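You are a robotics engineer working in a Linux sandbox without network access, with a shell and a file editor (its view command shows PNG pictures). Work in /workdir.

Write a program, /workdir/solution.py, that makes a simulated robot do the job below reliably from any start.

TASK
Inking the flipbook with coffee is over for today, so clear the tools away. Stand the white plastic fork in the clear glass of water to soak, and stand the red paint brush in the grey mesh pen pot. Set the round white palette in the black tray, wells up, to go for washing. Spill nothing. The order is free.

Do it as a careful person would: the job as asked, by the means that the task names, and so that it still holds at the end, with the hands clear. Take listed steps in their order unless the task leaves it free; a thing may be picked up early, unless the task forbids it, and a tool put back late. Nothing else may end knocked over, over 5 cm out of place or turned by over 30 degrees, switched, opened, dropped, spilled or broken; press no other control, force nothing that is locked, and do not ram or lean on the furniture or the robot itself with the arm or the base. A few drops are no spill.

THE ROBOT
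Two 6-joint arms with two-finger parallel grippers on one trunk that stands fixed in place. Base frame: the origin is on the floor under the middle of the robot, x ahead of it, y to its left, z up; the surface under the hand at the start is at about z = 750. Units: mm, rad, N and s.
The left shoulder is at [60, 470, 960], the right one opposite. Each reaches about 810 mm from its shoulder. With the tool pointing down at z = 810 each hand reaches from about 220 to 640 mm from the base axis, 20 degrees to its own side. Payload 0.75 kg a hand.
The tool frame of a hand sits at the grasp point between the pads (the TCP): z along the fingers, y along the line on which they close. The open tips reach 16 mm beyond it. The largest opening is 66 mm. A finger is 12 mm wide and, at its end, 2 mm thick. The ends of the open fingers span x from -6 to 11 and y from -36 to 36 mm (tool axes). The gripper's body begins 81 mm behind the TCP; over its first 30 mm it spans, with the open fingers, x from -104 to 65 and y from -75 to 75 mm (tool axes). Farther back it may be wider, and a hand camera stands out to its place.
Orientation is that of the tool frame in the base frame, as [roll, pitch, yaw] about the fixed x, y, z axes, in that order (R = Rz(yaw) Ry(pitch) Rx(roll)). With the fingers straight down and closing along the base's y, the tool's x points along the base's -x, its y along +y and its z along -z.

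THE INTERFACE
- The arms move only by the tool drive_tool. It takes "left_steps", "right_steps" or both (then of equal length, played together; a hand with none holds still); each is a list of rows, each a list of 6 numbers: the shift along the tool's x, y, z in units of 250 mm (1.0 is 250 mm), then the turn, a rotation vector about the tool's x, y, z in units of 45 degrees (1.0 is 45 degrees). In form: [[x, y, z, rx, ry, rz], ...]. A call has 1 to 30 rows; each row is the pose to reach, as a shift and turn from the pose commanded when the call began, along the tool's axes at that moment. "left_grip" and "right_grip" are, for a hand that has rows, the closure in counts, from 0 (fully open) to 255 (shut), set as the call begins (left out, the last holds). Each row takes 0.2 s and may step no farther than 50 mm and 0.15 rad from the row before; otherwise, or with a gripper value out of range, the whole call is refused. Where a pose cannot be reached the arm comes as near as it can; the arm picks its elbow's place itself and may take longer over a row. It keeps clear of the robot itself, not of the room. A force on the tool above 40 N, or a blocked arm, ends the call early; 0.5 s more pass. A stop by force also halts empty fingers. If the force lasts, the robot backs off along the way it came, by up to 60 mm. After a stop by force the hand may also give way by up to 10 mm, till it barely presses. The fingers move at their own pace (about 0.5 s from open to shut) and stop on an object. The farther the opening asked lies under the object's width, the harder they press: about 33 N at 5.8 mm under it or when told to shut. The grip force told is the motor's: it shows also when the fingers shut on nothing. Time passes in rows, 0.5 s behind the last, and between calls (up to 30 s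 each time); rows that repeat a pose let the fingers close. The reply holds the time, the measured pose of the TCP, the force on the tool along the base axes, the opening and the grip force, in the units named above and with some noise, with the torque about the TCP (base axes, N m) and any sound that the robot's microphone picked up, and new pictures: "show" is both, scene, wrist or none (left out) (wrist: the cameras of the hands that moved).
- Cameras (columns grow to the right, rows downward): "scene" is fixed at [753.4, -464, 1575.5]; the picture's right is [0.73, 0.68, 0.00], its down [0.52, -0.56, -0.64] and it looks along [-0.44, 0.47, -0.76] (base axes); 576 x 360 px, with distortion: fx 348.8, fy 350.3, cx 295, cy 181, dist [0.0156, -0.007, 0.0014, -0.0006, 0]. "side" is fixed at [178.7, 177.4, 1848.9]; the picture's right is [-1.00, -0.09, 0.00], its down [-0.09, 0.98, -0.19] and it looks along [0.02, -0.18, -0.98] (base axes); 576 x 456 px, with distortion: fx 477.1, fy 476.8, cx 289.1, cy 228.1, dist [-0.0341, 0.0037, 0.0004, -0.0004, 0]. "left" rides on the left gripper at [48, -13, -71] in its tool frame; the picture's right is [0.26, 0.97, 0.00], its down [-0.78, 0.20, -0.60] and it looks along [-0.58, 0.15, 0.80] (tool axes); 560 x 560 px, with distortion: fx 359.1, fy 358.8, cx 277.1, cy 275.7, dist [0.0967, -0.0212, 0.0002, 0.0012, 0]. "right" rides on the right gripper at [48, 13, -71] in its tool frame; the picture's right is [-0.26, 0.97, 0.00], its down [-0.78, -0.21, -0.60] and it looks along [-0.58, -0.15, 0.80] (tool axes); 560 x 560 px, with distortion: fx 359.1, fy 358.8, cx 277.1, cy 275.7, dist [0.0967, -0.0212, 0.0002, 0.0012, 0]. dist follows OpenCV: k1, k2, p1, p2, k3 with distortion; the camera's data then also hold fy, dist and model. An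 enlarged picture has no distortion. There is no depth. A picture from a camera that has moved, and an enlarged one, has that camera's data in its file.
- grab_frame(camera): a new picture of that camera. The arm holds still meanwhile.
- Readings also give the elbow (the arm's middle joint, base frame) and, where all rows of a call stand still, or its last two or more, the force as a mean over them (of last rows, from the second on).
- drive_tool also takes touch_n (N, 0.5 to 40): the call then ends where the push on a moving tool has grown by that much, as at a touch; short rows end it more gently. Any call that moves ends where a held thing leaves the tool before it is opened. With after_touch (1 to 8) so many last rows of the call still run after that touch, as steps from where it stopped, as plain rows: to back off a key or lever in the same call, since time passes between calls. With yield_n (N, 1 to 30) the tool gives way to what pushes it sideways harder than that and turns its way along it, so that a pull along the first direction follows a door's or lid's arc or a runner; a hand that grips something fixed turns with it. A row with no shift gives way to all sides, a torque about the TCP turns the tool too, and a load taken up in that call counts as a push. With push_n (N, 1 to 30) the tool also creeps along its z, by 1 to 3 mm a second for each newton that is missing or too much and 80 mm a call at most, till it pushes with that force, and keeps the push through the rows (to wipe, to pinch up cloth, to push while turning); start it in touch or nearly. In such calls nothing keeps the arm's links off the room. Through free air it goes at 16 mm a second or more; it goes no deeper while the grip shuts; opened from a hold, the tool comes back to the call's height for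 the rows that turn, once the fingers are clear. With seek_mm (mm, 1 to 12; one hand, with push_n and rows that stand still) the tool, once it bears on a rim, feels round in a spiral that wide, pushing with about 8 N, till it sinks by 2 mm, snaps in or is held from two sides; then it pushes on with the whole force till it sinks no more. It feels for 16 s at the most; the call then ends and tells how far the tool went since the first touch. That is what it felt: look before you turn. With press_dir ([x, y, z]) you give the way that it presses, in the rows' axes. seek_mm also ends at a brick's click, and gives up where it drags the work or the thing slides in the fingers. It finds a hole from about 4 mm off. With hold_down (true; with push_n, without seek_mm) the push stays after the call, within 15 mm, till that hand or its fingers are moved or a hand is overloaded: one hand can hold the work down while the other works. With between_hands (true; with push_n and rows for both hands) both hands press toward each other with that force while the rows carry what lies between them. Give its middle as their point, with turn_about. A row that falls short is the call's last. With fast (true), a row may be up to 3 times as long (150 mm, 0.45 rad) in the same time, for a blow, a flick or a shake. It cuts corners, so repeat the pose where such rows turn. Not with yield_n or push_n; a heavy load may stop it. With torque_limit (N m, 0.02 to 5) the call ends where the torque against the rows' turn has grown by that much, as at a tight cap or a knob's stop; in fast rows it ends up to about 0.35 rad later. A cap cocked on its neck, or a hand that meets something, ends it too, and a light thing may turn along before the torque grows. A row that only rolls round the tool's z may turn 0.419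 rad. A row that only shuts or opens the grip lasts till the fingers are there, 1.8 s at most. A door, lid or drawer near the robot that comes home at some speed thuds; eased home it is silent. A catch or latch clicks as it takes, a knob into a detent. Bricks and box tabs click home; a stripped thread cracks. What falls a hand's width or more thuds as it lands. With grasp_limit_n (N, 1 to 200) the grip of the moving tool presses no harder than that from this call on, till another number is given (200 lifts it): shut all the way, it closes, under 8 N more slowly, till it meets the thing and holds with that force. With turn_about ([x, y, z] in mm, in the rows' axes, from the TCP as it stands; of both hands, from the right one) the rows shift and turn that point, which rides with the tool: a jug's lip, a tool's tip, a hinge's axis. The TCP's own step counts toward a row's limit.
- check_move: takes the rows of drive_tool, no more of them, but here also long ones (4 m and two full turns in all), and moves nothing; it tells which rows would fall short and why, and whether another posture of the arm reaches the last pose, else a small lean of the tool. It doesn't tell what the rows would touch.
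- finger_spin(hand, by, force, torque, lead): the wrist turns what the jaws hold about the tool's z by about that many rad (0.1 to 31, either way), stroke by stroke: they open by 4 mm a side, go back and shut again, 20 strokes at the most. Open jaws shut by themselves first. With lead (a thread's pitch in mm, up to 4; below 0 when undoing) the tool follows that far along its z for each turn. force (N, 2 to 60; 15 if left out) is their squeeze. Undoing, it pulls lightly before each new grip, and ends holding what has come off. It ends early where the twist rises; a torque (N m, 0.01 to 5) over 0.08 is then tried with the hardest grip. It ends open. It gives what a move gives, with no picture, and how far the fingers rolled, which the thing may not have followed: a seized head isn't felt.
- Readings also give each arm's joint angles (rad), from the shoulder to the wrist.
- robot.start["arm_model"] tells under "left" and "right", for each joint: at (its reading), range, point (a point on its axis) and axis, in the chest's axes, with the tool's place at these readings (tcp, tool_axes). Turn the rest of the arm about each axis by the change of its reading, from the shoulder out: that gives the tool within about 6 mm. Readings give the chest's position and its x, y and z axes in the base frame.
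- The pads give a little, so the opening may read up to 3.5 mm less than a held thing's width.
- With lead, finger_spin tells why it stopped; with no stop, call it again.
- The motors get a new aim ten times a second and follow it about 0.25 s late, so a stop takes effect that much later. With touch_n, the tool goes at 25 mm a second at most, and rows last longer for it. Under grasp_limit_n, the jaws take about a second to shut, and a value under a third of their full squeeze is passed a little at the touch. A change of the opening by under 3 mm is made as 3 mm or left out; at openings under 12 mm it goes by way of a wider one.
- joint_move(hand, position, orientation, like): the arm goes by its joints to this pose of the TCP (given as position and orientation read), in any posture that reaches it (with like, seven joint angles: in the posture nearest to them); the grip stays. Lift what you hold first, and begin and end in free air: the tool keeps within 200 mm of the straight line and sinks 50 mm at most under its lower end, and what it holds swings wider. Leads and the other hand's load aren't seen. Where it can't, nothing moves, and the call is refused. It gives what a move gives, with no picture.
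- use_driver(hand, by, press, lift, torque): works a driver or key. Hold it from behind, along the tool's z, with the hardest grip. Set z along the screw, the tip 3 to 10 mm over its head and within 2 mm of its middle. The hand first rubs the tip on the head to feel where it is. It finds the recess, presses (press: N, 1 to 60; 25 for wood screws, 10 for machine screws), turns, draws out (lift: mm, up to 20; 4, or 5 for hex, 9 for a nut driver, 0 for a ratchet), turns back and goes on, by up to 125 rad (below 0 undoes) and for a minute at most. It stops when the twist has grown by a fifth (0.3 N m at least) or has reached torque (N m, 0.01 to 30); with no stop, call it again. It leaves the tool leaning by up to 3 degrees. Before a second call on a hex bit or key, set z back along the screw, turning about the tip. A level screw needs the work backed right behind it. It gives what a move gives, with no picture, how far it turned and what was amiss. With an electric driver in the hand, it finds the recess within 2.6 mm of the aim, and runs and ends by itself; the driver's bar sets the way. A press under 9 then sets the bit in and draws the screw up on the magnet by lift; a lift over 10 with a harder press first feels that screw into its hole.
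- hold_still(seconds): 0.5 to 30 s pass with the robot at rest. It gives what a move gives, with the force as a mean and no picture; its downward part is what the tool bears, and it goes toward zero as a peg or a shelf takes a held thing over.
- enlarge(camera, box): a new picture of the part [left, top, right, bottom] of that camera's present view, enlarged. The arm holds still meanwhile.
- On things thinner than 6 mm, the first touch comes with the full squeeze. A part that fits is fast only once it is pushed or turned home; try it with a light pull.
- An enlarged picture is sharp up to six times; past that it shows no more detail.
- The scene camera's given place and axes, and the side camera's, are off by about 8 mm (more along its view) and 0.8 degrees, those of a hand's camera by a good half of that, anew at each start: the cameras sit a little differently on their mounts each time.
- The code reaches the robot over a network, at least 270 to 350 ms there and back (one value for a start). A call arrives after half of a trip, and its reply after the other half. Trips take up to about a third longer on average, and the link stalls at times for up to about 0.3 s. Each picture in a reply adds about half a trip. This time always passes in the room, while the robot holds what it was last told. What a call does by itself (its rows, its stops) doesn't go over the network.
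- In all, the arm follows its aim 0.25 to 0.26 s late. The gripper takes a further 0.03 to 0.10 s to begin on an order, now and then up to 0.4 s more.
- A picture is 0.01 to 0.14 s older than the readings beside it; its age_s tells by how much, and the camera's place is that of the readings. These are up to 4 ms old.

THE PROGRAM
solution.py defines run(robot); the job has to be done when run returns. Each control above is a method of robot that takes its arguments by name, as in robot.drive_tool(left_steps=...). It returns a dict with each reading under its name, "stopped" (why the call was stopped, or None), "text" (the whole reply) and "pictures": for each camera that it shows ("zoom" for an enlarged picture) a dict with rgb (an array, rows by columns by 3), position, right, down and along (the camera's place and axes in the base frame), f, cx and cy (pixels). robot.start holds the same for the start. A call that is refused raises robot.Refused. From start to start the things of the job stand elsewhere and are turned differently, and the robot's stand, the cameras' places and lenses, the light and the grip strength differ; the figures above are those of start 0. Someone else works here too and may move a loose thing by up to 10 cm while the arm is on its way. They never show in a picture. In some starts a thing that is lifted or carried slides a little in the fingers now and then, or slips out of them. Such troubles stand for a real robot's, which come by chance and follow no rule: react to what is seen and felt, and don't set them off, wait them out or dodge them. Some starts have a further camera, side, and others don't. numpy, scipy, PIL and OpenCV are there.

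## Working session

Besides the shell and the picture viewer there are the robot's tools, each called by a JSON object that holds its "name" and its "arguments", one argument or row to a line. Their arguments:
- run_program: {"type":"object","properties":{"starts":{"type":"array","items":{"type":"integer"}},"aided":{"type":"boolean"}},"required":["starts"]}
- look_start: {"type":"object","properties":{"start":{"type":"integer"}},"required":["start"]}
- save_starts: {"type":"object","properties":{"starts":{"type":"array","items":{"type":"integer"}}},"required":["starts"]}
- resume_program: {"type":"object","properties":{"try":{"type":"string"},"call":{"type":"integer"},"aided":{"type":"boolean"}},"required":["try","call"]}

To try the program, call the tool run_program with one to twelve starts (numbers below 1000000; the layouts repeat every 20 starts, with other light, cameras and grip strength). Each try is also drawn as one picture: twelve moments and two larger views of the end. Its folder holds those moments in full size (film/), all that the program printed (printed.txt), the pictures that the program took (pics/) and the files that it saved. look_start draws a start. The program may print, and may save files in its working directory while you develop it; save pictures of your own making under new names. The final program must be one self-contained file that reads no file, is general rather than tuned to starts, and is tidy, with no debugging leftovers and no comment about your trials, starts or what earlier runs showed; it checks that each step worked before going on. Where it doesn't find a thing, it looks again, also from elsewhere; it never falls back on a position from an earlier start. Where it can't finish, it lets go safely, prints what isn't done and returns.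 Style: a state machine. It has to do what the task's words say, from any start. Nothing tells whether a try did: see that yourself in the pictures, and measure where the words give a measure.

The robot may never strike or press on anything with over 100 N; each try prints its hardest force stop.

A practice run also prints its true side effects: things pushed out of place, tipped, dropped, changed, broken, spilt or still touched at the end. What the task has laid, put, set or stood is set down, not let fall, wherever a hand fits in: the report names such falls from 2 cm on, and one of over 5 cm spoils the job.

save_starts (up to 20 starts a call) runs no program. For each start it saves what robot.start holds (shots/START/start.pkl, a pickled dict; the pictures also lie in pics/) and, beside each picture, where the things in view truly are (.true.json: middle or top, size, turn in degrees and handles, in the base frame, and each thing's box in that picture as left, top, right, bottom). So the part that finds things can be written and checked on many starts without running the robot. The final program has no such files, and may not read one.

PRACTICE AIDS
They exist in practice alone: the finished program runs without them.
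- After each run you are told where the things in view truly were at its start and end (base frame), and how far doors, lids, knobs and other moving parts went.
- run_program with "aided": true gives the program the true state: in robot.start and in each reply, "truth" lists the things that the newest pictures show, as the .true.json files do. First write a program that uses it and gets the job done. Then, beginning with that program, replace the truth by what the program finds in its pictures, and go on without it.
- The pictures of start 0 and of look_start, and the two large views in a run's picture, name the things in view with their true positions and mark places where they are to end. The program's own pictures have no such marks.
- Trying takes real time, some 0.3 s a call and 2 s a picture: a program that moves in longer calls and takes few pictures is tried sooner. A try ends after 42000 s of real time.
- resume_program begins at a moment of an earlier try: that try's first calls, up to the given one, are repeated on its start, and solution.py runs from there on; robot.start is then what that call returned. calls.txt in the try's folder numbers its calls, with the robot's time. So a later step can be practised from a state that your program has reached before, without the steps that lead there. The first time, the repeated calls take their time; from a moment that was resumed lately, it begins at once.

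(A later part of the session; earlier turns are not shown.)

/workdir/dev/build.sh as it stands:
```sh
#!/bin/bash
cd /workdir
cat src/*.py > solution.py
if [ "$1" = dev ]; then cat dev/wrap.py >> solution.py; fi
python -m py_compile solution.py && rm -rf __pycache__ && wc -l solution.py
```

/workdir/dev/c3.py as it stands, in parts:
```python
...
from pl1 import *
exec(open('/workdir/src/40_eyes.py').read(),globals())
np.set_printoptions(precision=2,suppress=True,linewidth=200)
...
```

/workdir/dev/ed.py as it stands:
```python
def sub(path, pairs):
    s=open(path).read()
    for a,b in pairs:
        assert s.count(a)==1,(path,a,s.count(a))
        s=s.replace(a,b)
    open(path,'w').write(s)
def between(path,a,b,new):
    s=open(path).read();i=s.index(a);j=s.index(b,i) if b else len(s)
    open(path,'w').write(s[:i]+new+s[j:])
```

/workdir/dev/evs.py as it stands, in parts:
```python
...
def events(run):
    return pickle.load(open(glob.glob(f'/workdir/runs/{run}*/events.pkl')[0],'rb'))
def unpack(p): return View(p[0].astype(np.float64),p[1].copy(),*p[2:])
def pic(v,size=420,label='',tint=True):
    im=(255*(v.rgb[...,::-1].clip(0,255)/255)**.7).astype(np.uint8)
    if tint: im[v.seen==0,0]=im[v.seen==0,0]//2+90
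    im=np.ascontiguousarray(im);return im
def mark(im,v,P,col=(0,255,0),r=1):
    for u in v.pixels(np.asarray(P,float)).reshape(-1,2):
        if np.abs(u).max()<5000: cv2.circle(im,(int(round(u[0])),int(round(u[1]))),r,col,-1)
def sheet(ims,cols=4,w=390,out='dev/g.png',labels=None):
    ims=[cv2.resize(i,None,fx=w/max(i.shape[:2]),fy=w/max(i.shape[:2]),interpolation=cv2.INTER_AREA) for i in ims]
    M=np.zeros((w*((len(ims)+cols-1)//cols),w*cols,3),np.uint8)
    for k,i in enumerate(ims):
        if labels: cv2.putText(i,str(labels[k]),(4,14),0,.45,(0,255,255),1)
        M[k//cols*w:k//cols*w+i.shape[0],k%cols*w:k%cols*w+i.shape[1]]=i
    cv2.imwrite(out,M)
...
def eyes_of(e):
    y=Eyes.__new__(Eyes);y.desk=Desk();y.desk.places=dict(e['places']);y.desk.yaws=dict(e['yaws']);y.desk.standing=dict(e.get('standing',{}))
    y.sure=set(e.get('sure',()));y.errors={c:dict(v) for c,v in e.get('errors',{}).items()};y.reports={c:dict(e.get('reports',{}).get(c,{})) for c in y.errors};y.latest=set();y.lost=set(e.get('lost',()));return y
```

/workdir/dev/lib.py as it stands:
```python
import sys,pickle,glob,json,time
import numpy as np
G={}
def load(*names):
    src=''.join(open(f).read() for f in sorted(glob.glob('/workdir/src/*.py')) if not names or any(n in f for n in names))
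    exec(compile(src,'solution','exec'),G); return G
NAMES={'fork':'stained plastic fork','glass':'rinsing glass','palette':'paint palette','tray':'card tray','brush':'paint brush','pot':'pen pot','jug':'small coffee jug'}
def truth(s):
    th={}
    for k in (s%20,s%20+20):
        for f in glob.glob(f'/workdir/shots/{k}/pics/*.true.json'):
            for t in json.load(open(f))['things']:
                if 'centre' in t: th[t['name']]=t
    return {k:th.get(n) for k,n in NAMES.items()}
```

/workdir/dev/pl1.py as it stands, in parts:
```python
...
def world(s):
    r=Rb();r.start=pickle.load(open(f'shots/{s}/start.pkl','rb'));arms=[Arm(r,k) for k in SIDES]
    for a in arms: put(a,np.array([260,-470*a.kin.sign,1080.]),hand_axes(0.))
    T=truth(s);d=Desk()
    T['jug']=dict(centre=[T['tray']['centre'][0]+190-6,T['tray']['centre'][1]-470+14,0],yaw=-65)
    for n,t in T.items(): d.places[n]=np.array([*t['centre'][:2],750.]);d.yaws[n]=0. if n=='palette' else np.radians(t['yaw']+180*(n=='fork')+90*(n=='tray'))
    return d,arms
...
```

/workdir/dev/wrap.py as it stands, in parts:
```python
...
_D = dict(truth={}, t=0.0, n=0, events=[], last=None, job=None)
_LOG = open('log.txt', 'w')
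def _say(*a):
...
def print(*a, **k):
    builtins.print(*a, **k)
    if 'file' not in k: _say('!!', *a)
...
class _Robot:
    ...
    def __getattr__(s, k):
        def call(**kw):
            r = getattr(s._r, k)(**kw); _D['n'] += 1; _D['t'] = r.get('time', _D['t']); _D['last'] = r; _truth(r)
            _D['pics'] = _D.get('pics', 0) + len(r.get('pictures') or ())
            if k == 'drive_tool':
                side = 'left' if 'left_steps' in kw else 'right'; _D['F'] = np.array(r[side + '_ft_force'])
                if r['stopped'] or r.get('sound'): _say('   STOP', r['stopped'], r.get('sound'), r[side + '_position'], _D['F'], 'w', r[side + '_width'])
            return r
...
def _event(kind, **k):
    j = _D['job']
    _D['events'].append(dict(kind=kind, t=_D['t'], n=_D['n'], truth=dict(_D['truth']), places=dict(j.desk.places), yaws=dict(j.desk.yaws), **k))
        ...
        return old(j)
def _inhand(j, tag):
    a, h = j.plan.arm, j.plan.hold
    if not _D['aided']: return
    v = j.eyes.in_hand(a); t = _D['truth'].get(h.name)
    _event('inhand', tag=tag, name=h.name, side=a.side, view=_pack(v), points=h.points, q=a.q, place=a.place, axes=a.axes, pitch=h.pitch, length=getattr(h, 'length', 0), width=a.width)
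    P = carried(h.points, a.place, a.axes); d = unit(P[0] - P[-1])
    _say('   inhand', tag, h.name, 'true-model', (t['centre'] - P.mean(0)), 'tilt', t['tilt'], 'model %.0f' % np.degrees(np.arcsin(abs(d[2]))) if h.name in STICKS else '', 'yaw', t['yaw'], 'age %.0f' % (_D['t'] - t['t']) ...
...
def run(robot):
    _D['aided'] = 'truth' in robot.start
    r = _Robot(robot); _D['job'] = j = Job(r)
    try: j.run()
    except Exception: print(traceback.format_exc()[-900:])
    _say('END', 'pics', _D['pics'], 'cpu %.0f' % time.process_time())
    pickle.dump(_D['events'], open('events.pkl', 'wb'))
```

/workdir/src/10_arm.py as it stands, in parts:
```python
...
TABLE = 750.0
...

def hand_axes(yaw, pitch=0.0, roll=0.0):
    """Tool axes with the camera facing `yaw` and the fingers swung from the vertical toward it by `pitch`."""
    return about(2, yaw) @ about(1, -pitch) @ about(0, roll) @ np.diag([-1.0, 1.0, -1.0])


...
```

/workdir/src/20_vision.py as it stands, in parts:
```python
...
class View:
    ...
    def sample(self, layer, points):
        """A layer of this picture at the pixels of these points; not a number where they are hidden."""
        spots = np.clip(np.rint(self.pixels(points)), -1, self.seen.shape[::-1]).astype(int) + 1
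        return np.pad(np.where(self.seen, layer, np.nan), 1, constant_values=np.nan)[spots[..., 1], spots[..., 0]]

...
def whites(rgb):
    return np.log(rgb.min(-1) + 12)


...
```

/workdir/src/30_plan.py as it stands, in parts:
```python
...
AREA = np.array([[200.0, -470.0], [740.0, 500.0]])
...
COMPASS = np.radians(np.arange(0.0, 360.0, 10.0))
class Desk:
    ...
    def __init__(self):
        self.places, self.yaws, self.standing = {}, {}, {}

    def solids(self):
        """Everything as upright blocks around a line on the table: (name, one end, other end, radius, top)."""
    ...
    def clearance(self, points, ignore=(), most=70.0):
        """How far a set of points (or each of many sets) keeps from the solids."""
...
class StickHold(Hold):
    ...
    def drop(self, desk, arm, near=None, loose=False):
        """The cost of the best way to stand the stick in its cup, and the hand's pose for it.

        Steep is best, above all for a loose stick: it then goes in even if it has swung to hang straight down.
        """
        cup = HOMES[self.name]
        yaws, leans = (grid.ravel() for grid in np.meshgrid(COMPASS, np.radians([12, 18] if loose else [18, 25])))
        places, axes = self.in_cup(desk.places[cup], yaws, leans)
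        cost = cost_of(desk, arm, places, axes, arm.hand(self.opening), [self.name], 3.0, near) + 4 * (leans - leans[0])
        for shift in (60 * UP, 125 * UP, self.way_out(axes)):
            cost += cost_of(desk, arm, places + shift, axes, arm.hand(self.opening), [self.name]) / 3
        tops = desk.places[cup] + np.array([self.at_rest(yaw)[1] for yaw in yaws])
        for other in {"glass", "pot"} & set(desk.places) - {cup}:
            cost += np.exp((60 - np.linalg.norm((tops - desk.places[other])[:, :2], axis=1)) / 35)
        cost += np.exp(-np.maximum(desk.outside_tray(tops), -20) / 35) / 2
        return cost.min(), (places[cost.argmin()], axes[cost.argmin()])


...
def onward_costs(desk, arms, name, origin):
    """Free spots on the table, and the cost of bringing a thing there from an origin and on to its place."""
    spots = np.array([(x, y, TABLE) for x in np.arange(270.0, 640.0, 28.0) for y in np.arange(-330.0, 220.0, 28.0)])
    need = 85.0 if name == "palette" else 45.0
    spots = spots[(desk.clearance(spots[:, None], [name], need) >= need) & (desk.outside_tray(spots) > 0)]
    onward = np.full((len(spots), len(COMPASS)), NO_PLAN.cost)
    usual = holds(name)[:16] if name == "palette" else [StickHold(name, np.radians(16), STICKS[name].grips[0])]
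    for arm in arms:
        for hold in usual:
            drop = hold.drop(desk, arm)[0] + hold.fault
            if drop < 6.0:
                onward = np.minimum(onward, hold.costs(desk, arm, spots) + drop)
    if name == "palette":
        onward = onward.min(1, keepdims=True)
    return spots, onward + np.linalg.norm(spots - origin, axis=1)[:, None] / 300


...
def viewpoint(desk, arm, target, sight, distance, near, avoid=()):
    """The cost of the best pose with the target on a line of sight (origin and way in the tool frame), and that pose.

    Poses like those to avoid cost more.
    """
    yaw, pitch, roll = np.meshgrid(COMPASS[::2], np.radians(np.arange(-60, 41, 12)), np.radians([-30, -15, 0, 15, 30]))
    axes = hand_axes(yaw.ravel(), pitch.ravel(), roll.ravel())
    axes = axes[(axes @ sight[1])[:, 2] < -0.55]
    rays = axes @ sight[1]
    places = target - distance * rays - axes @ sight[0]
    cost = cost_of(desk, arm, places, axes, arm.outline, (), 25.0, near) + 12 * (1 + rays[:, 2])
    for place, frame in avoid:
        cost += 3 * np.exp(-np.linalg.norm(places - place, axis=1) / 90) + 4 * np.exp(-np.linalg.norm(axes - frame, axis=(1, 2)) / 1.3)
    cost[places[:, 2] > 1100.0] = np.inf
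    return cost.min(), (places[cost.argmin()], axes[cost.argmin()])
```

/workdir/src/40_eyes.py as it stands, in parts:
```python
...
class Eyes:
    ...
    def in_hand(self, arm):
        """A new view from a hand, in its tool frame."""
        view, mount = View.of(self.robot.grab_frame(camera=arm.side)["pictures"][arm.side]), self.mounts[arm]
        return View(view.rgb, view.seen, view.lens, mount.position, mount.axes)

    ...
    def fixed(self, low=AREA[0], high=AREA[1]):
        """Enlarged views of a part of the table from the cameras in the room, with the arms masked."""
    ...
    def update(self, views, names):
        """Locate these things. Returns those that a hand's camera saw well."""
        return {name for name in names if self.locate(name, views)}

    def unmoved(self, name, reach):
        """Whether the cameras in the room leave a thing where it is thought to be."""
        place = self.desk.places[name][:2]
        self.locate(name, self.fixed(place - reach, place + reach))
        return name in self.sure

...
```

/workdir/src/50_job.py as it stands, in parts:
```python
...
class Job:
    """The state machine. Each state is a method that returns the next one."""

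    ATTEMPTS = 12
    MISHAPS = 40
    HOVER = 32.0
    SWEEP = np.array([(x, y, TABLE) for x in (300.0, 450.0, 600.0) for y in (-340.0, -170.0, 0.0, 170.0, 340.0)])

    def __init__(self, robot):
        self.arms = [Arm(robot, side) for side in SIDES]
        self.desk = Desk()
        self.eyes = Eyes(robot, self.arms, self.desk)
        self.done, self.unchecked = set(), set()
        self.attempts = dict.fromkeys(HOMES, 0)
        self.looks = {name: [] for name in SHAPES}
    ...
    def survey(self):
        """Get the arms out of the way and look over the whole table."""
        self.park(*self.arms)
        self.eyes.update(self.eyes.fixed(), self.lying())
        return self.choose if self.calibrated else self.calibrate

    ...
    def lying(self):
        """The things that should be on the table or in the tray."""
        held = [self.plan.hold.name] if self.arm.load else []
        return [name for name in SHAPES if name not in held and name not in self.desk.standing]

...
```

```bash
cd /workdir && cat > /tmp/e4.py <<'EOF'
import sys; sys.path.insert(0,'dev')
from ed import *
sub('src/30_plan.py',[('''        self.places, self.yaws, self.standing = {}, {}, {}
''','''        self.places, self.yaws, self.standing = {}, {}, {}
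        self.paper = np.zeros((0, 3))
'''),
('''    return spots, onward + np.linalg.norm(spots - origin, axis=1)[:, None] / 300
''','''    on_paper = np.linalg.norm(spots[:, None] - desk.paper, axis=-1).min(1, initial=np.inf) < 105.0
    return spots, onward + (np.linalg.norm(spots - origin, axis=1) / 300 + 4.0 * on_paper)[:, None]
'''),
('''    spots = np.array([(x, y, TABLE) for x in np.arange(270.0, 640.0, 28.0) for y in np.arange(-330.0, 220.0, 28.0)])
''','''    spots = grid((270.0, -330.0), (640.0, 220.0), 28.0)
'''),
('''(grid.ravel() for grid in np.meshgrid(COMPASS, np.radians([12, 18] if loose else [18, 25])))''','''combinations(COMPASS, np.radians([12, 18] if loose else [18, 25]))'''),
('''    yaw, pitch, roll = np.meshgrid(COMPASS[::2], np.radians(np.arange(-60, 41, 12)), np.radians([-30, -15, 0, 15, 30]))
    axes = hand_axes(yaw.ravel(), pitch.ravel(), roll.ravel())
''','''    axes = hand_axes(*combinations(COMPASS[::2], np.radians(np.arange(-60, 41, 12)), np.radians([-30, -15, 0, 15, 30])))
''')])
sub('src/10_arm.py',[('''def hand_axes(''','''def combinations(*values):
    """Arrays that together run through every choice of one of each of these values."""
    return [mesh.ravel() for mesh in np.meshgrid(*values, indexing="ij")]


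def grid(low, high, step):
    """Spots on the table between two corners."""
    return np.column_stack(combinations(np.arange(low[0], high[0], step), np.arange(low[1], high[1], step), TABLE))


def hand_axes(''')])
sub('src/40_eyes.py',[('''(grid.ravel() for grid in np.meshgrid(
            np.radians(np.arange(0, 360, 4)), np.radians(np.arange(-60, 61, 10)), (20.0, 27.0, 34.0), (29.0, 35.0, 41.0)))''','''combinations(
            np.radians(np.arange(0, 360, 4)), np.radians(np.arange(-60, 61, 10)), (20.0, 27.0, 34.0), (29.0, 35.0, 41.0))'''),
('''    def unmoved(self''','''    def find_paper(self, views):
        """Note the light patches on the table that are none of the known things."""
        spots = grid(*AREA, 20.0)
        light = np.fmin.reduce([view.sample(whites(view.rgb), spots) for view in views.values()])
        self.desk.paper = spots[(light > np.nanmedian(light) + 1.0) & (self.desk.clearance(spots[:, None]) > 30.0)]

    def unmoved(self''')])
sub('src/50_job.py',[('''        self.eyes.update(self.eyes.fixed(), self.lying())
''','''        views = self.eyes.fixed()
        self.eyes.update(views, self.lying())
        self.eyes.find_paper(views)
'''),
('''np.array([(x, y, TABLE) for x in (300.0, 450.0, 600.0) for y in (-340.0, -170.0, 0.0, 170.0, 340.0)])''','''grid((300.0, -320.0), (640.0, 340.0), 160.0)''')])
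sub('dev/wrap.py',[("""    v = j.eyes.in_hand(a); t = _D['truth'].get(h.name)
    _event('inhand', tag""","""    t = _D['truth'].get(h.name)
    if tag == 'stand' and abs(a.width - 11) > 2 and h.name == 'fork': v = j.eyes.in_hand(a); _event('inhand', tag""")])
EOF
python /tmp/e4.py; cat > dev/p1.py <<'EOF'
from evs import *
ims=[];L=[]
for run in sys.argv[1:]:
    E=[e for e in events(run) if e['kind']=='update'];e=E[0];y=eyes_of(E[1]);views={c:unpack(p) for c,p in e['views'].items()}
    y.find_paper(views);v=views['scene'];im=pic(v);mark(im,v,y.desk.paper,(0,0,255),4);ims.append(im);L.append(run[-2:]+' '+'+'.join(views))
sheet(ims,labels=L,cols=4)
EOF
python dev/p1.py 021_start4{2,3,7,8} 021_start5{1,2,4,6,7,9} 020_start{45,58}
```

```text
(no output)
```

View /workdir/dev/g.png

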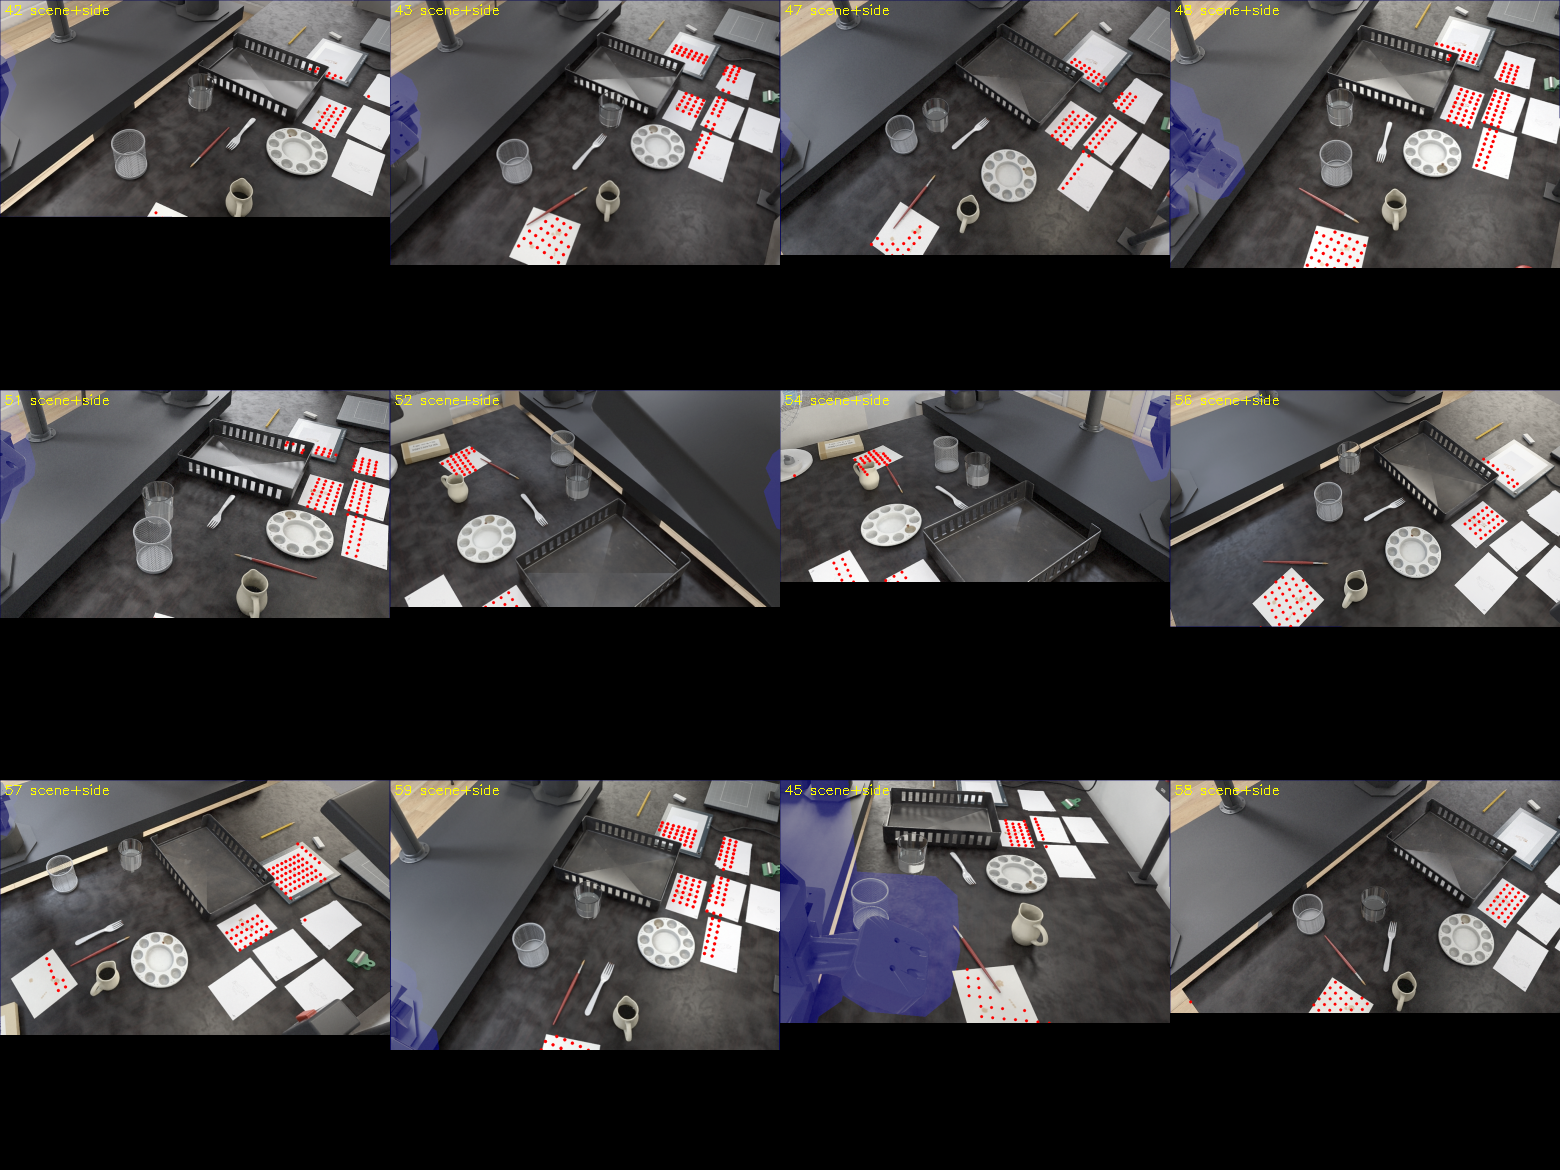

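```bash
cd /workdir; for s in $(seq 0 39); do ls shots/$s/pics | grep -q side || echo -n "$s "; done; echo; grep -L "sc+si" runs/0[12]*/log.txt | tr '\n' ' '; sed -i 's/^def _inhand(j, tag):/def _inhand(j, tag):/' dev/wrap.py; grep -n -A7 "^def _inhand" dev/wrap.py | cut -c1-150; dev/build.sh dev; python dev/pl1.py | grep -c FAIL
```

```text
59:def _inhand(j, tag):
60-    a, h = j.plan.arm, j.plan.hold
61-    if not _D['aided']: return
62-    t = _D['truth'].get(h.name)
63-    if tag == 'stand' and abs(a.width - 11) > 2 and h.name == 'fork': v = j.eyes.in_hand(a); _event('inhand', tag=tag, name=h.name, side=a.side, vi
64-    P = carried(h.points, a.place, a.axes); d = unit(P[0] - P[-1])
65-    _say('   inhand', tag, h.name, 'true-model', (t['centre'] - P.mean(0)), 'tilt', t['tilt'], 'model %.0f' % np.degrees(np.arcsin(abs(d[2]))) if h
66-@_wrap(Eyes, 'update')
1587 solution.py
0
```

```bash
cd /workdir; ls shots/7/pics | head -20 | tr '\n' ' '; python - <<'EOF'
import pickle
print([s for s in range(40) if 'side' not in pickle.load(open(f'shots/{s}/start.pkl','rb'))['pictures']])
import sys; sys.path.insert(0,'dev')
from ed import *
sub('dev/wrap.py',[("""    r = _Robot(robot); _D['job']""","""    r = _Robot(robot)
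    if _NOSIDE: r.start = dict(robot.start, pictures={k: v for k, v in robot.start['pictures'].items() if k != 'side'})
    _D['job']"""),("_LOG = open(","_NOSIDE = True\n_LOG = open(")])
EOF
dev/build.sh dev
```

```text
000_left.json 000_left.png 000_left.true.json 000_right.json 000_right.png 000_right.true.json 000_scene.json 000_scene.png 000_scene.true.json 000_side.json 000_side.png 000_side.true.json []
1590 solution.py
```

{"name": "run_program", "arguments": {
  "starts": [60,64,65,69,70,72,74,75,78,73],
  "aided": true
}}

```text
start 60: the program ran to its end; ended at 708 s after 250 calls; force stops 0; side effects: none; picture: runs/022_start60/film.png
truly, at the start (base frame, mm): stained plastic fork middle [429.0, -185.0, 756.0], turned -94.0 degrees; rinsing glass middle [343.0, 46.0, 796.0], turned -55.0 degrees; paint palette middle [579.0, -25.0, 757.0], turned 91.0 degrees; card tray top [370.0, 260.0, 754.0], turned -90.0 degrees; paint brush middle [481.0, -248.0, 754.0], turned -81.0 degrees; pen pot middle [231.0, -105.0, 799.0], turned -78.0 degrees; card tray middle [370.0, 260.0, 782.0], turned -90.0 degrees; small coffee jug middle [560.0, -210.0, 790.0], turned -65.0 degrees; paper napkin middle [470.0, -350.0, 750.0], its own corners [[393.0, -300.0, 750.0], [420.0, -427.0, 750.0], [547.0, -400.0, 751.0], [520.0, -273.0, 751.0]], 100% lying open
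truly, at the end (base frame, mm): stained plastic fork middle [361.0, 50.0, 820.0], turned 19.0 degrees; rinsing glass middle [343.0, 46.0, 796.0], turned -55.0 degrees; paint palette middle [345.0, 260.0, 761.0], turned 45.0 degrees; card tray top [370.0, 260.0, 754.0], turned -90.0 degrees; paint brush middle [213.0, -99.0, 830.0], turned -18.0 degrees; pen pot middle [231.0, -105.0, 799.0], turned -78.0 degrees; pencil middle [350.0, 612.0, 754.0], turned -90.0 degrees; card tray middle [370.0, 260.0, 783.0], turned -90.0 degrees; half-inked card middle [520.0, 500.0, 759.0], its own corners [[472.0, 576.0, 759.0], [472.0, 424.0, 759.0], [568.0, 424.0, 759.0], [568.0, 576.0, 759.0]], 100% lying open; paper napkin middle [470.0, -350.0, 750.0], its own corners [[393.0, -300.0, 750.0], [420.0, -427.0, 750.0], [547.0, -400.0, 751.0], [520.0, -273.0, 751.0]], 100% lying open; light pad middle [525.0, 520.0, 754.0], turned -90.0 degrees; wrapped pack of cards middle [560.0, -490.0, 762.0], turned -10.0 degrees; eraser middle [470.0, 690.0, 755.0], turned -20.0 degrees
truly, parts that move: light pad power key slides from 0 (shut) to 2 (open) mm: -0 at the start, -0 to -0 on the way, -0 at the end; desk fan vanes turns from 0 (shut) to 180 (open) degrees: 0 at the start, 0 to 0 on the way, 0 at the end; dial turns from 0 (shut) to 355 (open) degrees: 0 at the start, 0 to 0 on the way, 0 at the end; desk fan speed dial turns from 0 (shut) to 120 (open) degrees: 0 at the start, 0 to 0 on the way, 0 at the end; key lamp switch turns from -8 (shut) to 8 (open) degrees: 8 at the start, 8 to 8 on the way, 8 at the end
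The fork is in the glass.
The brush is in the pot.
The palette is in the tray.

start 64: the program ran to its end; ended at 583 s after 214 calls; force stops 0; side effects: none; picture: runs/022_start64/film.png
truly, at the start (base frame, mm): stained plastic fork middle [430.0, -126.0, 756.0], turned -90.0 degrees; rinsing glass middle [327.0, -38.0, 796.0], turned 36.0 degrees; paint palette middle [553.0, -57.0, 757.0], turned -77.0 degrees; card tray top [370.0, 210.0, 754.0], turned -90.0 degrees; paint brush middle [470.0, -263.0, 753.0], turned -90.0 degrees; pen pot middle [261.0, -216.0, 799.0], turned 118.0 degrees; card tray middle [370.0, 210.0, 782.0], turned -90.0 degrees; finished card middle [606.0, 187.0, 750.0], its own corners [[557.0, 263.0, 750.0], [558.0, 111.0, 750.0], [655.0, 111.0, 750.0], [653.0, 264.0, 750.0]], 100% lying open; small coffee jug middle [560.0, -260.0, 790.0], turned -65.0 degrees
truly, at the end (base frame, mm): stained plastic fork middle [345.0, -37.0, 820.0], turned 1.0 degrees; rinsing glass middle [327.0, -38.0, 796.0], turned 36.0 degrees; paint palette middle [322.0, 209.0, 761.0], turned 176.0 degrees; card tray top [370.0, 210.0, 754.0], turned -90.0 degrees; paint brush middle [245.0, -206.0, 830.0], turned -31.0 degrees; pen pot middle [261.0, -216.0, 799.0], turned 118.0 degrees; pencil middle [350.0, 562.0, 754.0], turned -90.0 degrees; paper napkin middle [470.0, -400.0, 750.0], its own corners [[393.0, -350.0, 750.0], [420.0, -477.0, 750.0], [547.0, -450.0, 751.0], [520.0, -323.0, 751.0]], 100% lying open; half-inked card middle [520.0, 450.0, 759.0], its own corners [[472.0, 526.0, 759.0], [472.0, 374.0, 759.0], [568.0, 374.0, 759.0], [568.0, 526.0, 759.0]], 100% lying open; eraser middle [470.0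, 640.0, 755.0], turned -20.0 degrees; light pad middle [525.0, 470.0, 754.0], turned -90.0 degrees; card tray middle [370.0, 210.0, 783.0], turned -90.0 degrees; wrapped pack of cards middle [560.0, -540.0, 762.0], turned -10.0 degrees
truly, parts that move: light pad power key slides from 0 (shut) to 2 (open) mm: -0 at the start, -0 to -0 on the way, -0 at the end; desk fan vanes turns from 0 (shut) to 180 (open) degrees: 0 at the start, 0 to 0 on the way, 0 at the end; key lamp switch turns from -8 (shut) to 8 (open) degrees: 8 at the start, 8 to 8 on the way, 8 at the end; dial turns from 0 (shut) to 355 (open) degrees: 0 at the start, 0 to 0 on the way, 0 at the end
In 'approach': the fork is not under the hand.
The fork is in the glass.
The brush is in the pot.
The palette is in the tray.

start 65: the program ran to its end; ended at 615 s after 225 calls; force stops 0; side effects: none; picture: runs/022_start65/film.png
truly, at the start (base frame, mm): stained plastic fork middle [480.0, 188.0, 756.0], turned 110.0 degrees; rinsing glass middle [341.0, 173.0, 796.0], turned -121.0 degrees; paint palette middle [624.0, 172.0, 757.0], turned 82.0 degrees; card tray top [420.0, 410.0, 754.0], turned -90.0 degrees; paint brush middle [491.0, -110.0, 754.0], turned -63.0 degrees; pen pot middle [259.0, -32.0, 799.0], turned 171.0 degrees; small coffee jug middle [610.0, -60.0, 790.0], turned -65.0 degrees; paper napkin middle [520.0, -200.0, 750.0], its own corners [[443.0, -150.0, 750.0], [470.0, -277.0, 750.0], [597.0, -250.0, 751.0], [570.0, -123.0, 751.0]], 100% lying open
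truly, at the end (base frame, mm): stained plastic fork middle [355.0, 184.0, 820.0], turned 41.0 degrees; rinsing glass middle [341.0, 173.0, 796.0], turned -121.0 degrees; paint palette middle [472.0, 405.0, 761.0], turned 170.0 degrees; card tray top [420.0, 410.0, 754.0], turned -90.0 degrees; paint brush middle [243.0, -24.0, 830.0], turned -34.0 degrees; pen pot middle [259.0, -32.0, 799.0], turned 171.0 degrees; card tray middle [420.0, 410.0, 783.0], turned -90.0 degrees; mug middle [570.0, -700.0, 957.0], turned 110.0 degrees
truly, parts that move: desk fan vanes turns from 0 (shut) to 180 (open) degrees: 0 at the start, 0 to 0 on the way, 0 at the end; desk fan speed dial turns from 0 (shut) to 120 (open) degrees: 0 at the start, 0 to 0 on the way, 0 at the end; dial turns from 0 (shut) to 355 (open) degrees: 0 at the start, 0 to 0 on the way, 0 at the end; light pad power key slides from 0 (shut) to 2 (open) mm: -0 at the start, -0 to -0 on the way, -0 at the end
In 'approach': the palette is not under the hand.
In 'carry_palette': the tray is not under the hand.
The fork is in the glass.
The brush is in the pot.
The palette is in the tray.

start 69: the program ran to its end; ended at 607 s after 208 calls; force stops 0; side effects: none; picture: runs/022_start69/film.png
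truly, at the start (base frame, mm): stained plastic fork middle [425.0, 33.0, 756.0], turned 93.0 degrees; rinsing glass middle [333.0, 10.0, 796.0], turned -71.0 degrees; paint palette middle [549.0, 15.0, 757.0], turned 89.0 degrees; card tray top [370.0, 260.0, 754.0], turned -90.0 degrees; paint brush middle [440.0, -276.0, 754.0], turned -127.0 degrees; pen pot middle [250.0, -194.0, 799.0], turned -61.0 degrees; card tray middle [370.0, 260.0, 782.0], turned -90.0 degrees; small coffee jug middle [560.0, -210.0, 790.0], turned -65.0 degrees; finished card middle [606.0, 237.0, 750.0], its own corners [[557.0, 313.0, 750.0], [558.0, 161.0, 750.0], [655.0, 162.0, 750.0], [653.0, 314.0, 750.0]], 100% lying open; paper napkin middle [470.0, -350.0, 750.0], its own corners [[393.0, -300.0, 750.0], [420.0, -427.0, 750.0], [547.0, -400.0, 751.0], [520.0, -273.0, 751.0]], 100% lying open
truly, at the end (base frame, mm): stained plastic fork middle [319.0, -2.0, 820.0], turned -142.0 degrees; rinsing glass middle [333.0, 10.0, 796.0], turned -71.0 degrees; paint palette middle [346.0, 261.0, 761.0], turned -115.0 degrees; card tray top [370.0, 260.0, 754.0], turned -90.0 degrees; paint brush middle [233.0, -185.0, 830.0], turned -34.0 degrees; pen pot middle [250.0, -194.0, 799.0], turned -61.0 degrees; pencil middle [350.0, 612.0, 754.0], turned -90.0 degrees; card tray middle [370.0, 260.0, 783.0], turned -90.0 degrees; half-inked card middle [520.0, 500.0, 759.0], its own corners [[472.0, 576.0, 759.0], [472.0, 424.0, 759.0], [568.0, 424.0, 759.0], [568.0, 576.0, 759.0]], 100% lying open; paper napkin middle [470.0, -350.0, 750.0], its own corners [[393.0, -300.0, 750.0], [420.0, -427.0, 750.0], [547.0, -400.0, 751.0], [520.0, -273.0, 751.0]], 100% lying open; light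 pad middle [525.0, 520.0, 754.0], turned -90.0 degrees; wrapped pack of cards middle [560.0, -490.0, 762.0], turned -10.0 degrees; eraser middle [470.0, 690.0, 755.0], turned -20.0 degrees
truly, parts that move: light pad power key slides from 0 (shut) to 2 (open) mm: -0 at the start, -0 to -0 on the way, -0 at the end; desk fan vanes turns from 0 (shut) to 180 (open) degrees: 0 at the start, 0 to 0 on the way, 0 at the end; key lamp switch turns from -8 (shut) to 8 (open) degrees: 8 at the start, 8 to 8 on the way, 8 at the end; dial turns from 0 (shut) to 355 (open) degrees: 0 at the start, 0 to 0 on the way, 0 at the end; desk fan speed dial turns from 0 (shut) to 120 (open) degrees: 0 at the start, 0 to 0 on the way, 0 at the end
In 'grasp': the fork is not held well.
The fork is in the glass.
The brush is in the pot.
The palette is in the tray.

start 70: the program ran to its end; ended at 767 s after 274 calls; force stops 0; side effects: none; picture: runs/022_start70/film.png
truly, at the start (base frame, mm): stained plastic fork middle [490.0, -34.0, 756.0], turned 79.0 degrees; rinsing glass middle [387.0, -30.0, 796.0], turned -53.0 degrees; paint palette middle [621.0, -91.0, 757.0], turned -92.0 degrees; card tray top [420.0, 210.0, 754.0], turned -90.0 degrees; paint brush middle [508.0, -282.0, 753.0], turned -89.0 degrees; pen pot middle [272.0, -264.0, 799.0], turned 141.0 degrees; card tray middle [420.0, 210.0, 782.0], turned -90.0 degrees
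truly, at the end (base frame, mm): stained plastic fork middle [380.0, -14.0, 820.0], turned 112.0 degrees; rinsing glass middle [387.0, -30.0, 796.0], turned -53.0 degrees; paint palette middle [445.0, 210.0, 761.0], turned 87.0 degrees; card tray top [420.0, 210.0, 754.0], turned -90.0 degrees; paint brush middle [255.0, -255.0, 830.0], turned -33.0 degrees; pen pot middle [272.0, -264.0, 799.0], turned 141.0 degrees; pencil middle [400.0, 562.0, 754.0], turned -90.0 degrees; paper napkin middle [520.0, -400.0, 750.0], its own corners [[443.0, -350.0, 750.0], [470.0, -477.0, 750.0], [597.0, -450.0, 751.0], [570.0, -323.0, 751.0]], 100% lying open; card tray middle [420.0, 210.0, 783.0], turned -90.0 degrees; eraser middle [520.0, 640.0, 755.0], turned -20.0 degrees; half-inked card middle [570.0, 450.0, 759.0], its own corners [[522.0, 526.0, 759.0], [522.0, 374.0, 759.0], [618.0, 374.0, 759.0], [618.0, 526.0, 759.0]], 100% lying open
truly, parts that move: desk fan vanes turns from 0 (shut) to 180 (open) degrees: 0 at the start, 0 to 0 on the way, 0 at the end; dial turns from 0 (shut) to 355 (open) degrees: 0 at the start, 0 to 0 on the way, 0 at the end; desk fan speed dial turns from 0 (shut) to 120 (open) degrees: 0 at the start, 0 to 0 on the way, 0 at the end; key lamp switch turns from -8 (shut) to 8 (open) degrees: 8 at the start, 8 to 8 on the way, 8 at the end; light pad power key slides from 0 (shut) to 2 (open) mm: -0 at the start, -0 to -0 on the way, -0 at the end
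In 'approach': the fork is not under the hand.
In 'grasp': the fingers did not come down on the table.
The fork is in the glass.
The brush is in the pot.
The palette is in the tray.

start 72: the program ran to its end; ended at 609 s after 215 calls; force stops 0; side effects: none; picture: runs/022_start72/film.png
truly, at the start (base frame, mm): stained plastic fork middle [445.0, -70.0, 756.0], turned -94.0 degrees; rinsing glass middle [294.0, -48.0, 796.0], turned -39.0 degrees; paint palette middle [605.0, -53.0, 757.0], turned 20.0 degrees; card tray top [420.0, 210.0, 754.0], turned -90.0 degrees; paint brush middle [440.0, -297.0, 753.0], turned -72.0 degrees; pen pot middle [232.0, -213.0, 799.0], turned -60.0 degrees; card tray middle [420.0, 210.0, 782.0], turned -90.0 degrees; finished card middle [656.0, 187.0, 750.0], its own corners [[607.0, 263.0, 750.0], [608.0, 111.0, 750.0], [705.0, 111.0, 750.0], [703.0, 264.0, 750.0]], 100% lying open
truly, at the end (base frame, mm): stained plastic fork middle [311.0, -51.0, 820.0], turned -10.0 degrees; rinsing glass middle [294.0, -48.0, 796.0], turned -39.0 degrees; paint palette middle [470.0, 211.0, 761.0], turned 135.0 degrees; card tray top [420.0, 210.0, 754.0], turned -90.0 degrees; paint brush middle [217.0, -202.0, 830.0], turned -32.0 degrees; pen pot middle [232.0, -213.0, 799.0], turned -60.0 degrees; pencil middle [400.0, 562.0, 754.0], turned -90.0 degrees; paper napkin middle [520.0, -400.0, 750.0], its own corners [[443.0, -350.0, 750.0], [470.0, -477.0, 750.0], [597.0, -450.0, 751.0], [570.0, -323.0, 751.0]], 100% lying open; card tray middle [420.0, 210.0, 783.0], turned -90.0 degrees; half-inked card middle [570.0, 450.0, 759.0], its own corners [[522.0, 526.0, 759.0], [522.0, 374.0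, 759.0], [618.0, 374.0, 759.0], [618.0, 526.0, 759.0]], 100% lying open; eraser middle [520.0, 640.0, 755.0], turned -20.0 degrees
truly, parts that move: desk fan vanes turns from 0 (shut) to 180 (open) degrees: 0 at the start, 0 to 0 on the way, 0 at the end; key lamp switch turns from -8 (shut) to 8 (open) degrees: 8 at the start, 8 to 8 on the way, 8 at the end; dial turns from 0 (shut) to 355 (open) degrees: 0 at the start, 0 to 0 on the way, 0 at the end; desk fan speed dial turns from 0 (shut) to 120 (open) degrees: 0 at the start, 0 to 0 on the way, 0 at the end; light pad power key slides from 0 (shut) to 2 (open) mm: -0 at the start, -0 to -0 on the way, -0 at the end
The fork is in the glass.
The brush is in the pot.
The palette is in the tray.

start 74: the program ran to its end; ended at 1282 s after 436 calls; force stops 0; side effects: none; picture: runs/022_start74/film.png
truly, at the start (base frame, mm): stained plastic fork middle [381.0, -45.0, 756.0], turned -85.0 degrees; rinsing glass middle [270.0, -62.0, 796.0], turned 13.0 degrees; paint palette middle [573.0, -37.0, 757.0], turned -97.0 degrees; card tray top [370.0, 210.0, 754.0], turned -90.0 degrees; paint brush middle [479.0, -240.0, 753.0], turned -97.0 degrees; pen pot middle [298.0, -202.0, 799.0], turned -73.0 degrees; card tray middle [370.0, 210.0, 782.0], turned -90.0 degrees; finished card middle [606.0, 187.0, 750.0], its own corners [[557.0, 263.0, 750.0], [558.0, 111.0, 750.0], [655.0, 112.0, 750.0], [653.0, 264.0, 750.0]], 100% lying open
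truly, at the end (base frame, mm): stained plastic fork middle [288.0, -61.0, 820.0], turned -1.0 degrees; rinsing glass middle [270.0, -62.0, 796.0], turned 13.0 degrees; paint palette middle [421.0, 207.0, 761.0], turned -37.0 degrees; card tray top [370.0, 210.0, 754.0], turned -90.0 degrees; paint brush middle [286.0, -187.0, 831.0], turned -39.0 degrees; pen pot middle [298.0, -202.0, 799.0], turned -73.0 degrees; pencil middle [350.0, 562.0, 754.0], turned -90.0 degrees; paper napkin middle [470.0, -400.0, 750.0], its own corners [[393.0, -350.0, 750.0], [420.0, -477.0, 750.0], [547.0, -450.0, 751.0], [520.0, -323.0, 751.0]], 100% lying open; half-inked card middle [520.0, 450.0, 759.0], its own corners [[472.0, 526.0, 759.0], [472.0, 374.0, 759.0], [568.0, 374.0, 759.0], [568.0, 526.0, 759.0]], 100% lying open; light pad middle [525.0, 470.0, 754.0], turned -90.0 degrees; eraser middle [470.0, 640.0, 755.0], turned -20.0 degrees; card tray middle [370.0, 210.0, 783.0], turned -90.0 degrees; wrapped pack of cards middle [560.0, -540.0, 762.0], turned -10.0 degrees
truly, parts that move: light pad power key slides from 0 (shut) to 2 (open) mm: -0 at the start, -0 to -0 on the way, -0 at the end; desk fan vanes turns from 0 (shut) to 180 (open) degrees: 0 at the start, 0 to 0 on the way, 0 at the end; key lamp switch turns from -8 (shut) to 8 (open) degrees: 8 at the start, 8 to 8 on the way, 8 at the end; dial turns from 0 (shut) to 355 (open) degrees: 0 at the start, 0 to 0 on the way, 0 at the end; desk fan speed dial turns from 0 (shut) to 120 (open) degrees: 0 at the start, 0 to 0 on the way, 0 at the end; green clip tab turns from 0 (shut) to 32 (open) degrees: -0 at the start, -0 to -0 on the way, -0 at the end
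In 'approach': the fork is not under the hand.
In 'carry_palette': the tray is not under the hand.
In 'carry_palette': the tray is not under the hand.
In 'carry_palette': the tray is not under the hand.
The fork is in the glass.
The brush is in the pot.
The palette is in the tray.

start 75: the program ran to its end; ended at 519 s after 179 calls; force stops 0; side effects: none; picture: runs/022_start75/film.png
truly, at the start (base frame, mm): stained plastic fork middle [404.0, 80.0, 756.0], turned -142.0 degrees; rinsing glass middle [246.0, 89.0, 796.0], turned 102.0 degrees; paint palette middle [592.0, 65.0, 757.0], turned 81.0 degrees; card tray top [370.0, 310.0, 754.0], turned -90.0 degrees; paint brush middle [382.0, -158.0, 753.0], turned -102.0 degrees; pen pot middle [266.0, -173.0, 799.0], turned -149.0 degrees; card tray middle [370.0, 310.0, 782.0], turned -90.0 degrees; small coffee jug middle [560.0, -160.0, 790.0], turned -65.0 degrees; paper napkin middle [470.0, -300.0, 750.0], its own corners [[393.0, -250.0, 750.0], [420.0, -377.0, 750.0], [547.0, -350.0, 751.0], [520.0, -223.0, 751.0]], 100% lying open; finished card middle [606.0, 287.0, 750.0], its own corners [[557.0, 363.0, 750.0], [558.0, 211.0, 750.0], [655.0, 212.0, 750.0], [653.0, 364.0, 750.0]], 100% lying open
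truly, at the end (base frame, mm): stained plastic fork middle [230.0, 82.0, 820.0], turned -158.0 degrees; rinsing glass middle [246.0, 89.0, 796.0], turned 102.0 degrees; paint palette middle [420.0, 309.0, 761.0], turned 70.0 degrees; card tray top [370.0, 310.0, 754.0], turned -90.0 degrees; paint brush middle [249.0, -164.0, 830.0], turned -31.0 degrees; pen pot middle [266.0, -173.0, 799.0], turned -149.0 degrees; card tray middle [370.0, 310.0, 783.0], turned -90.0 degrees; pencil middle [350.0, 662.0, 754.0], turned -90.0 degrees; half-inked card middle [520.0, 550.0, 759.0], its own corners [[472.0, 626.0, 759.0], [472.0, 474.0, 759.0], [568.0, 474.0, 759.0], [568.0, 626.0, 759.0]], 100% lying open; paper napkin middle [470.0, -300.0, 750.0], its own corners [[393.0, -250.0, 750.0], [420.0, -377.0, 750.0], [547.0, -350.0, 751.0], [520.0, -223.0, 751.0]], 100% lying open; light pad middle [525.0, 570.0, 754.0], turned -90.0 degrees; wrapped pack of cards middle [560.0, -440.0, 762.0], turned -10.0 degrees
truly, parts that move: light pad power key slides from 0 (shut) to 2 (open) mm: -0 at the start, -0 to -0 on the way, -0 at the end; desk fan vanes turns from 0 (shut) to 180 (open) degrees: 0 at the start, 0 to 0 on the way, 0 at the end; desk fan speed dial turns from 0 (shut) to 120 (open) degrees: 0 at the start, 0 to 0 on the way, 0 at the end; key lamp switch turns from -8 (shut) to 8 (open) degrees: 8 at the start, 8 to 8 on the way, 8 at the end; dial turns from 0 (shut) to 355 (open) degrees: 0 at the start, 0 to 0 on the way, 0 at the end
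The fork is in the glass.
The brush is in the pot.
The palette is in the tray.

start 78: the program ran to its end; ended at 628 s after 224 calls; force stops 0; side effects: none; picture: runs/022_start78/film.png
truly, at the start (base frame, mm): stained plastic fork middle [495.0, 27.0, 756.0], turned -58.0 degrees; rinsing glass middle [390.0, 72.0, 796.0], turned -92.0 degrees; paint palette middle [640.0, 195.0, 757.0], turned -90.0 degrees; card tray top [420.0, 410.0, 754.0], turned -90.0 degrees; paint brush middle [431.0, -93.0, 753.0], turned 174.0 degrees; pen pot middle [279.0, -82.0, 799.0], turned 170.0 degrees; card tray middle [420.0, 410.0, 782.0], turned -90.0 degrees; small coffee jug middle [610.0, -60.0, 790.0], turned -65.0 degrees; paper napkin middle [520.0, -200.0, 750.0], its own corners [[443.0, -150.0, 750.0], [470.0, -277.0, 750.0], [597.0, -250.0, 751.0], [570.0, -123.0, 751.0]], 100% lying open
truly, at the end (base frame, mm): stained plastic fork middle [408.0, 72.0, 820.0], turned -2.0 degrees; rinsing glass middle [390.0, 72.0, 796.0], turned -92.0 degrees; paint palette middle [469.0, 400.0, 761.0], turned -127.0 degrees; card tray top [420.0, 410.0, 754.0], turned -90.0 degrees; paint brush middle [264.0, -70.0, 830.0], turned -41.0 degrees; pen pot middle [279.0, -82.0, 799.0], turned 170.0 degrees; card tray middle [420.0, 410.0, 783.0], turned -90.0 degrees; mug middle [570.0, -700.0, 957.0], turned 110.0 degrees
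truly, parts that move: desk fan vanes turns from 0 (shut) to 180 (open) degrees: 0 at the start, 0 to 0 on the way, 0 at the end; desk fan speed dial turns from 0 (shut) to 120 (open) degrees: 0 at the start, 0 to 0 on the way, 0 at the end; key lamp switch turns from -8 (shut) to 8 (open) degrees: 8 at the start, 8 to 8 on the way, 8 at the end; dial turns from 0 (shut) to 355 (open) degrees: 0 at the start, 0 to 0 on the way, 0 at the end; light pad power key slides from 0 (shut) to 2 (open) mm: -0 at the start, -0 to -0 on the way, -0 at the end
The fork is in the glass.
The brush is in the pot.
The palette is in the tray.

start 73: the program ran to its end; ended at 941 s after 321 calls; force stops 0; side effects: none; picture: runs/022_start73/film.png
truly, at the start (base frame, mm): stained plastic fork middle [431.0, -28.0, 756.0], turned 121.0 degrees; rinsing glass middle [302.0, -68.0, 796.0], turned 163.0 degrees; paint palette middle [597.0, -33.0, 757.0], turned -92.0 degrees; card tray top [370.0, 210.0, 754.0], turned -90.0 degrees; paint brush middle [389.0, -246.0, 753.0], turned 180.0 degrees; pen pot middle [225.0, -198.0, 799.0], turned -16.0 degrees; card tray middle [370.0, 210.0, 782.0], turned -90.0 degrees; finished card middle [606.0, 187.0, 750.0], its own corners [[557.0, 263.0, 750.0], [558.0, 111.0, 750.0], [655.0, 111.0, 750.0], [653.0, 264.0, 750.0]], 100% lying open; small coffee jug middle [560.0, -260.0, 790.0], turned -65.0 degrees
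truly, at the end (base frame, mm): stained plastic fork middle [298.0, -85.0, 820.0], turned -109.0 degrees; rinsing glass middle [302.0, -68.0, 796.0], turned 163.0 degrees; paint palette middle [418.0, 213.0, 761.0], turned -35.0 degrees; card tray top [370.0, 210.0, 754.0], turned -90.0 degrees; paint brush middle [205.0, -195.0, 831.0], turned -27.0 degrees; pen pot middle [225.0, -198.0, 799.0], turned -16.0 degrees; pencil middle [350.0, 562.0, 754.0], turned -90.0 degrees; paper napkin middle [470.0, -400.0, 750.0], its own corners [[393.0, -350.0, 750.0], [420.0, -477.0, 750.0], [547.0, -450.0, 751.0], [520.0, -323.0, 751.0]], 100% lying open; half-inked card middle [520.0, 450.0, 759.0], its own corners [[472.0, 526.0, 759.0], [472.0, 374.0, 759.0], [568.0, 374.0, 759.0], [568.0, 526.0, 759.0]], 100% lying open; light pad middle [525.0, 470.0, 754.0], turned -90.0 degrees; card tray middle [370.0, 210.0, 783.0], turned -90.0 degrees; wrapped pack of cards middle [560.0, -540.0, 762.0], turned -10.0 degrees
truly, parts that move: light pad power key slides from 0 (shut) to 2 (open) mm: -0 at the start, -0 to -0 on the way, -0 at the end; desk fan vanes turns from 0 (shut) to 180 (open) degrees: 0 at the start, 0 to 0 on the way, 0 at the end; key lamp switch turns from -8 (shut) to 8 (open) degrees: 8 at the start, 8 to 8 on the way, 8 at the end; dial turns from 0 (shut) to 355 (open) degrees: 0 at the start, 0 to 0 on the way, 0 at the end; desk fan speed dial turns from 0 (shut) to 120 (open) degrees: 0 at the start, 0 to 0 on the way, 0 at the end
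In 'lay_aside': the right arm stopped: stopped in row 4 (right hand): the held thing left the tool; the commanded pose is now the measured one.
In 'grasp': the palette is not held well.
In 'grasp': the fingers did not come down on the table.
The fork is in the glass.
The brush is in the pot.
The palette is in the tray.
```

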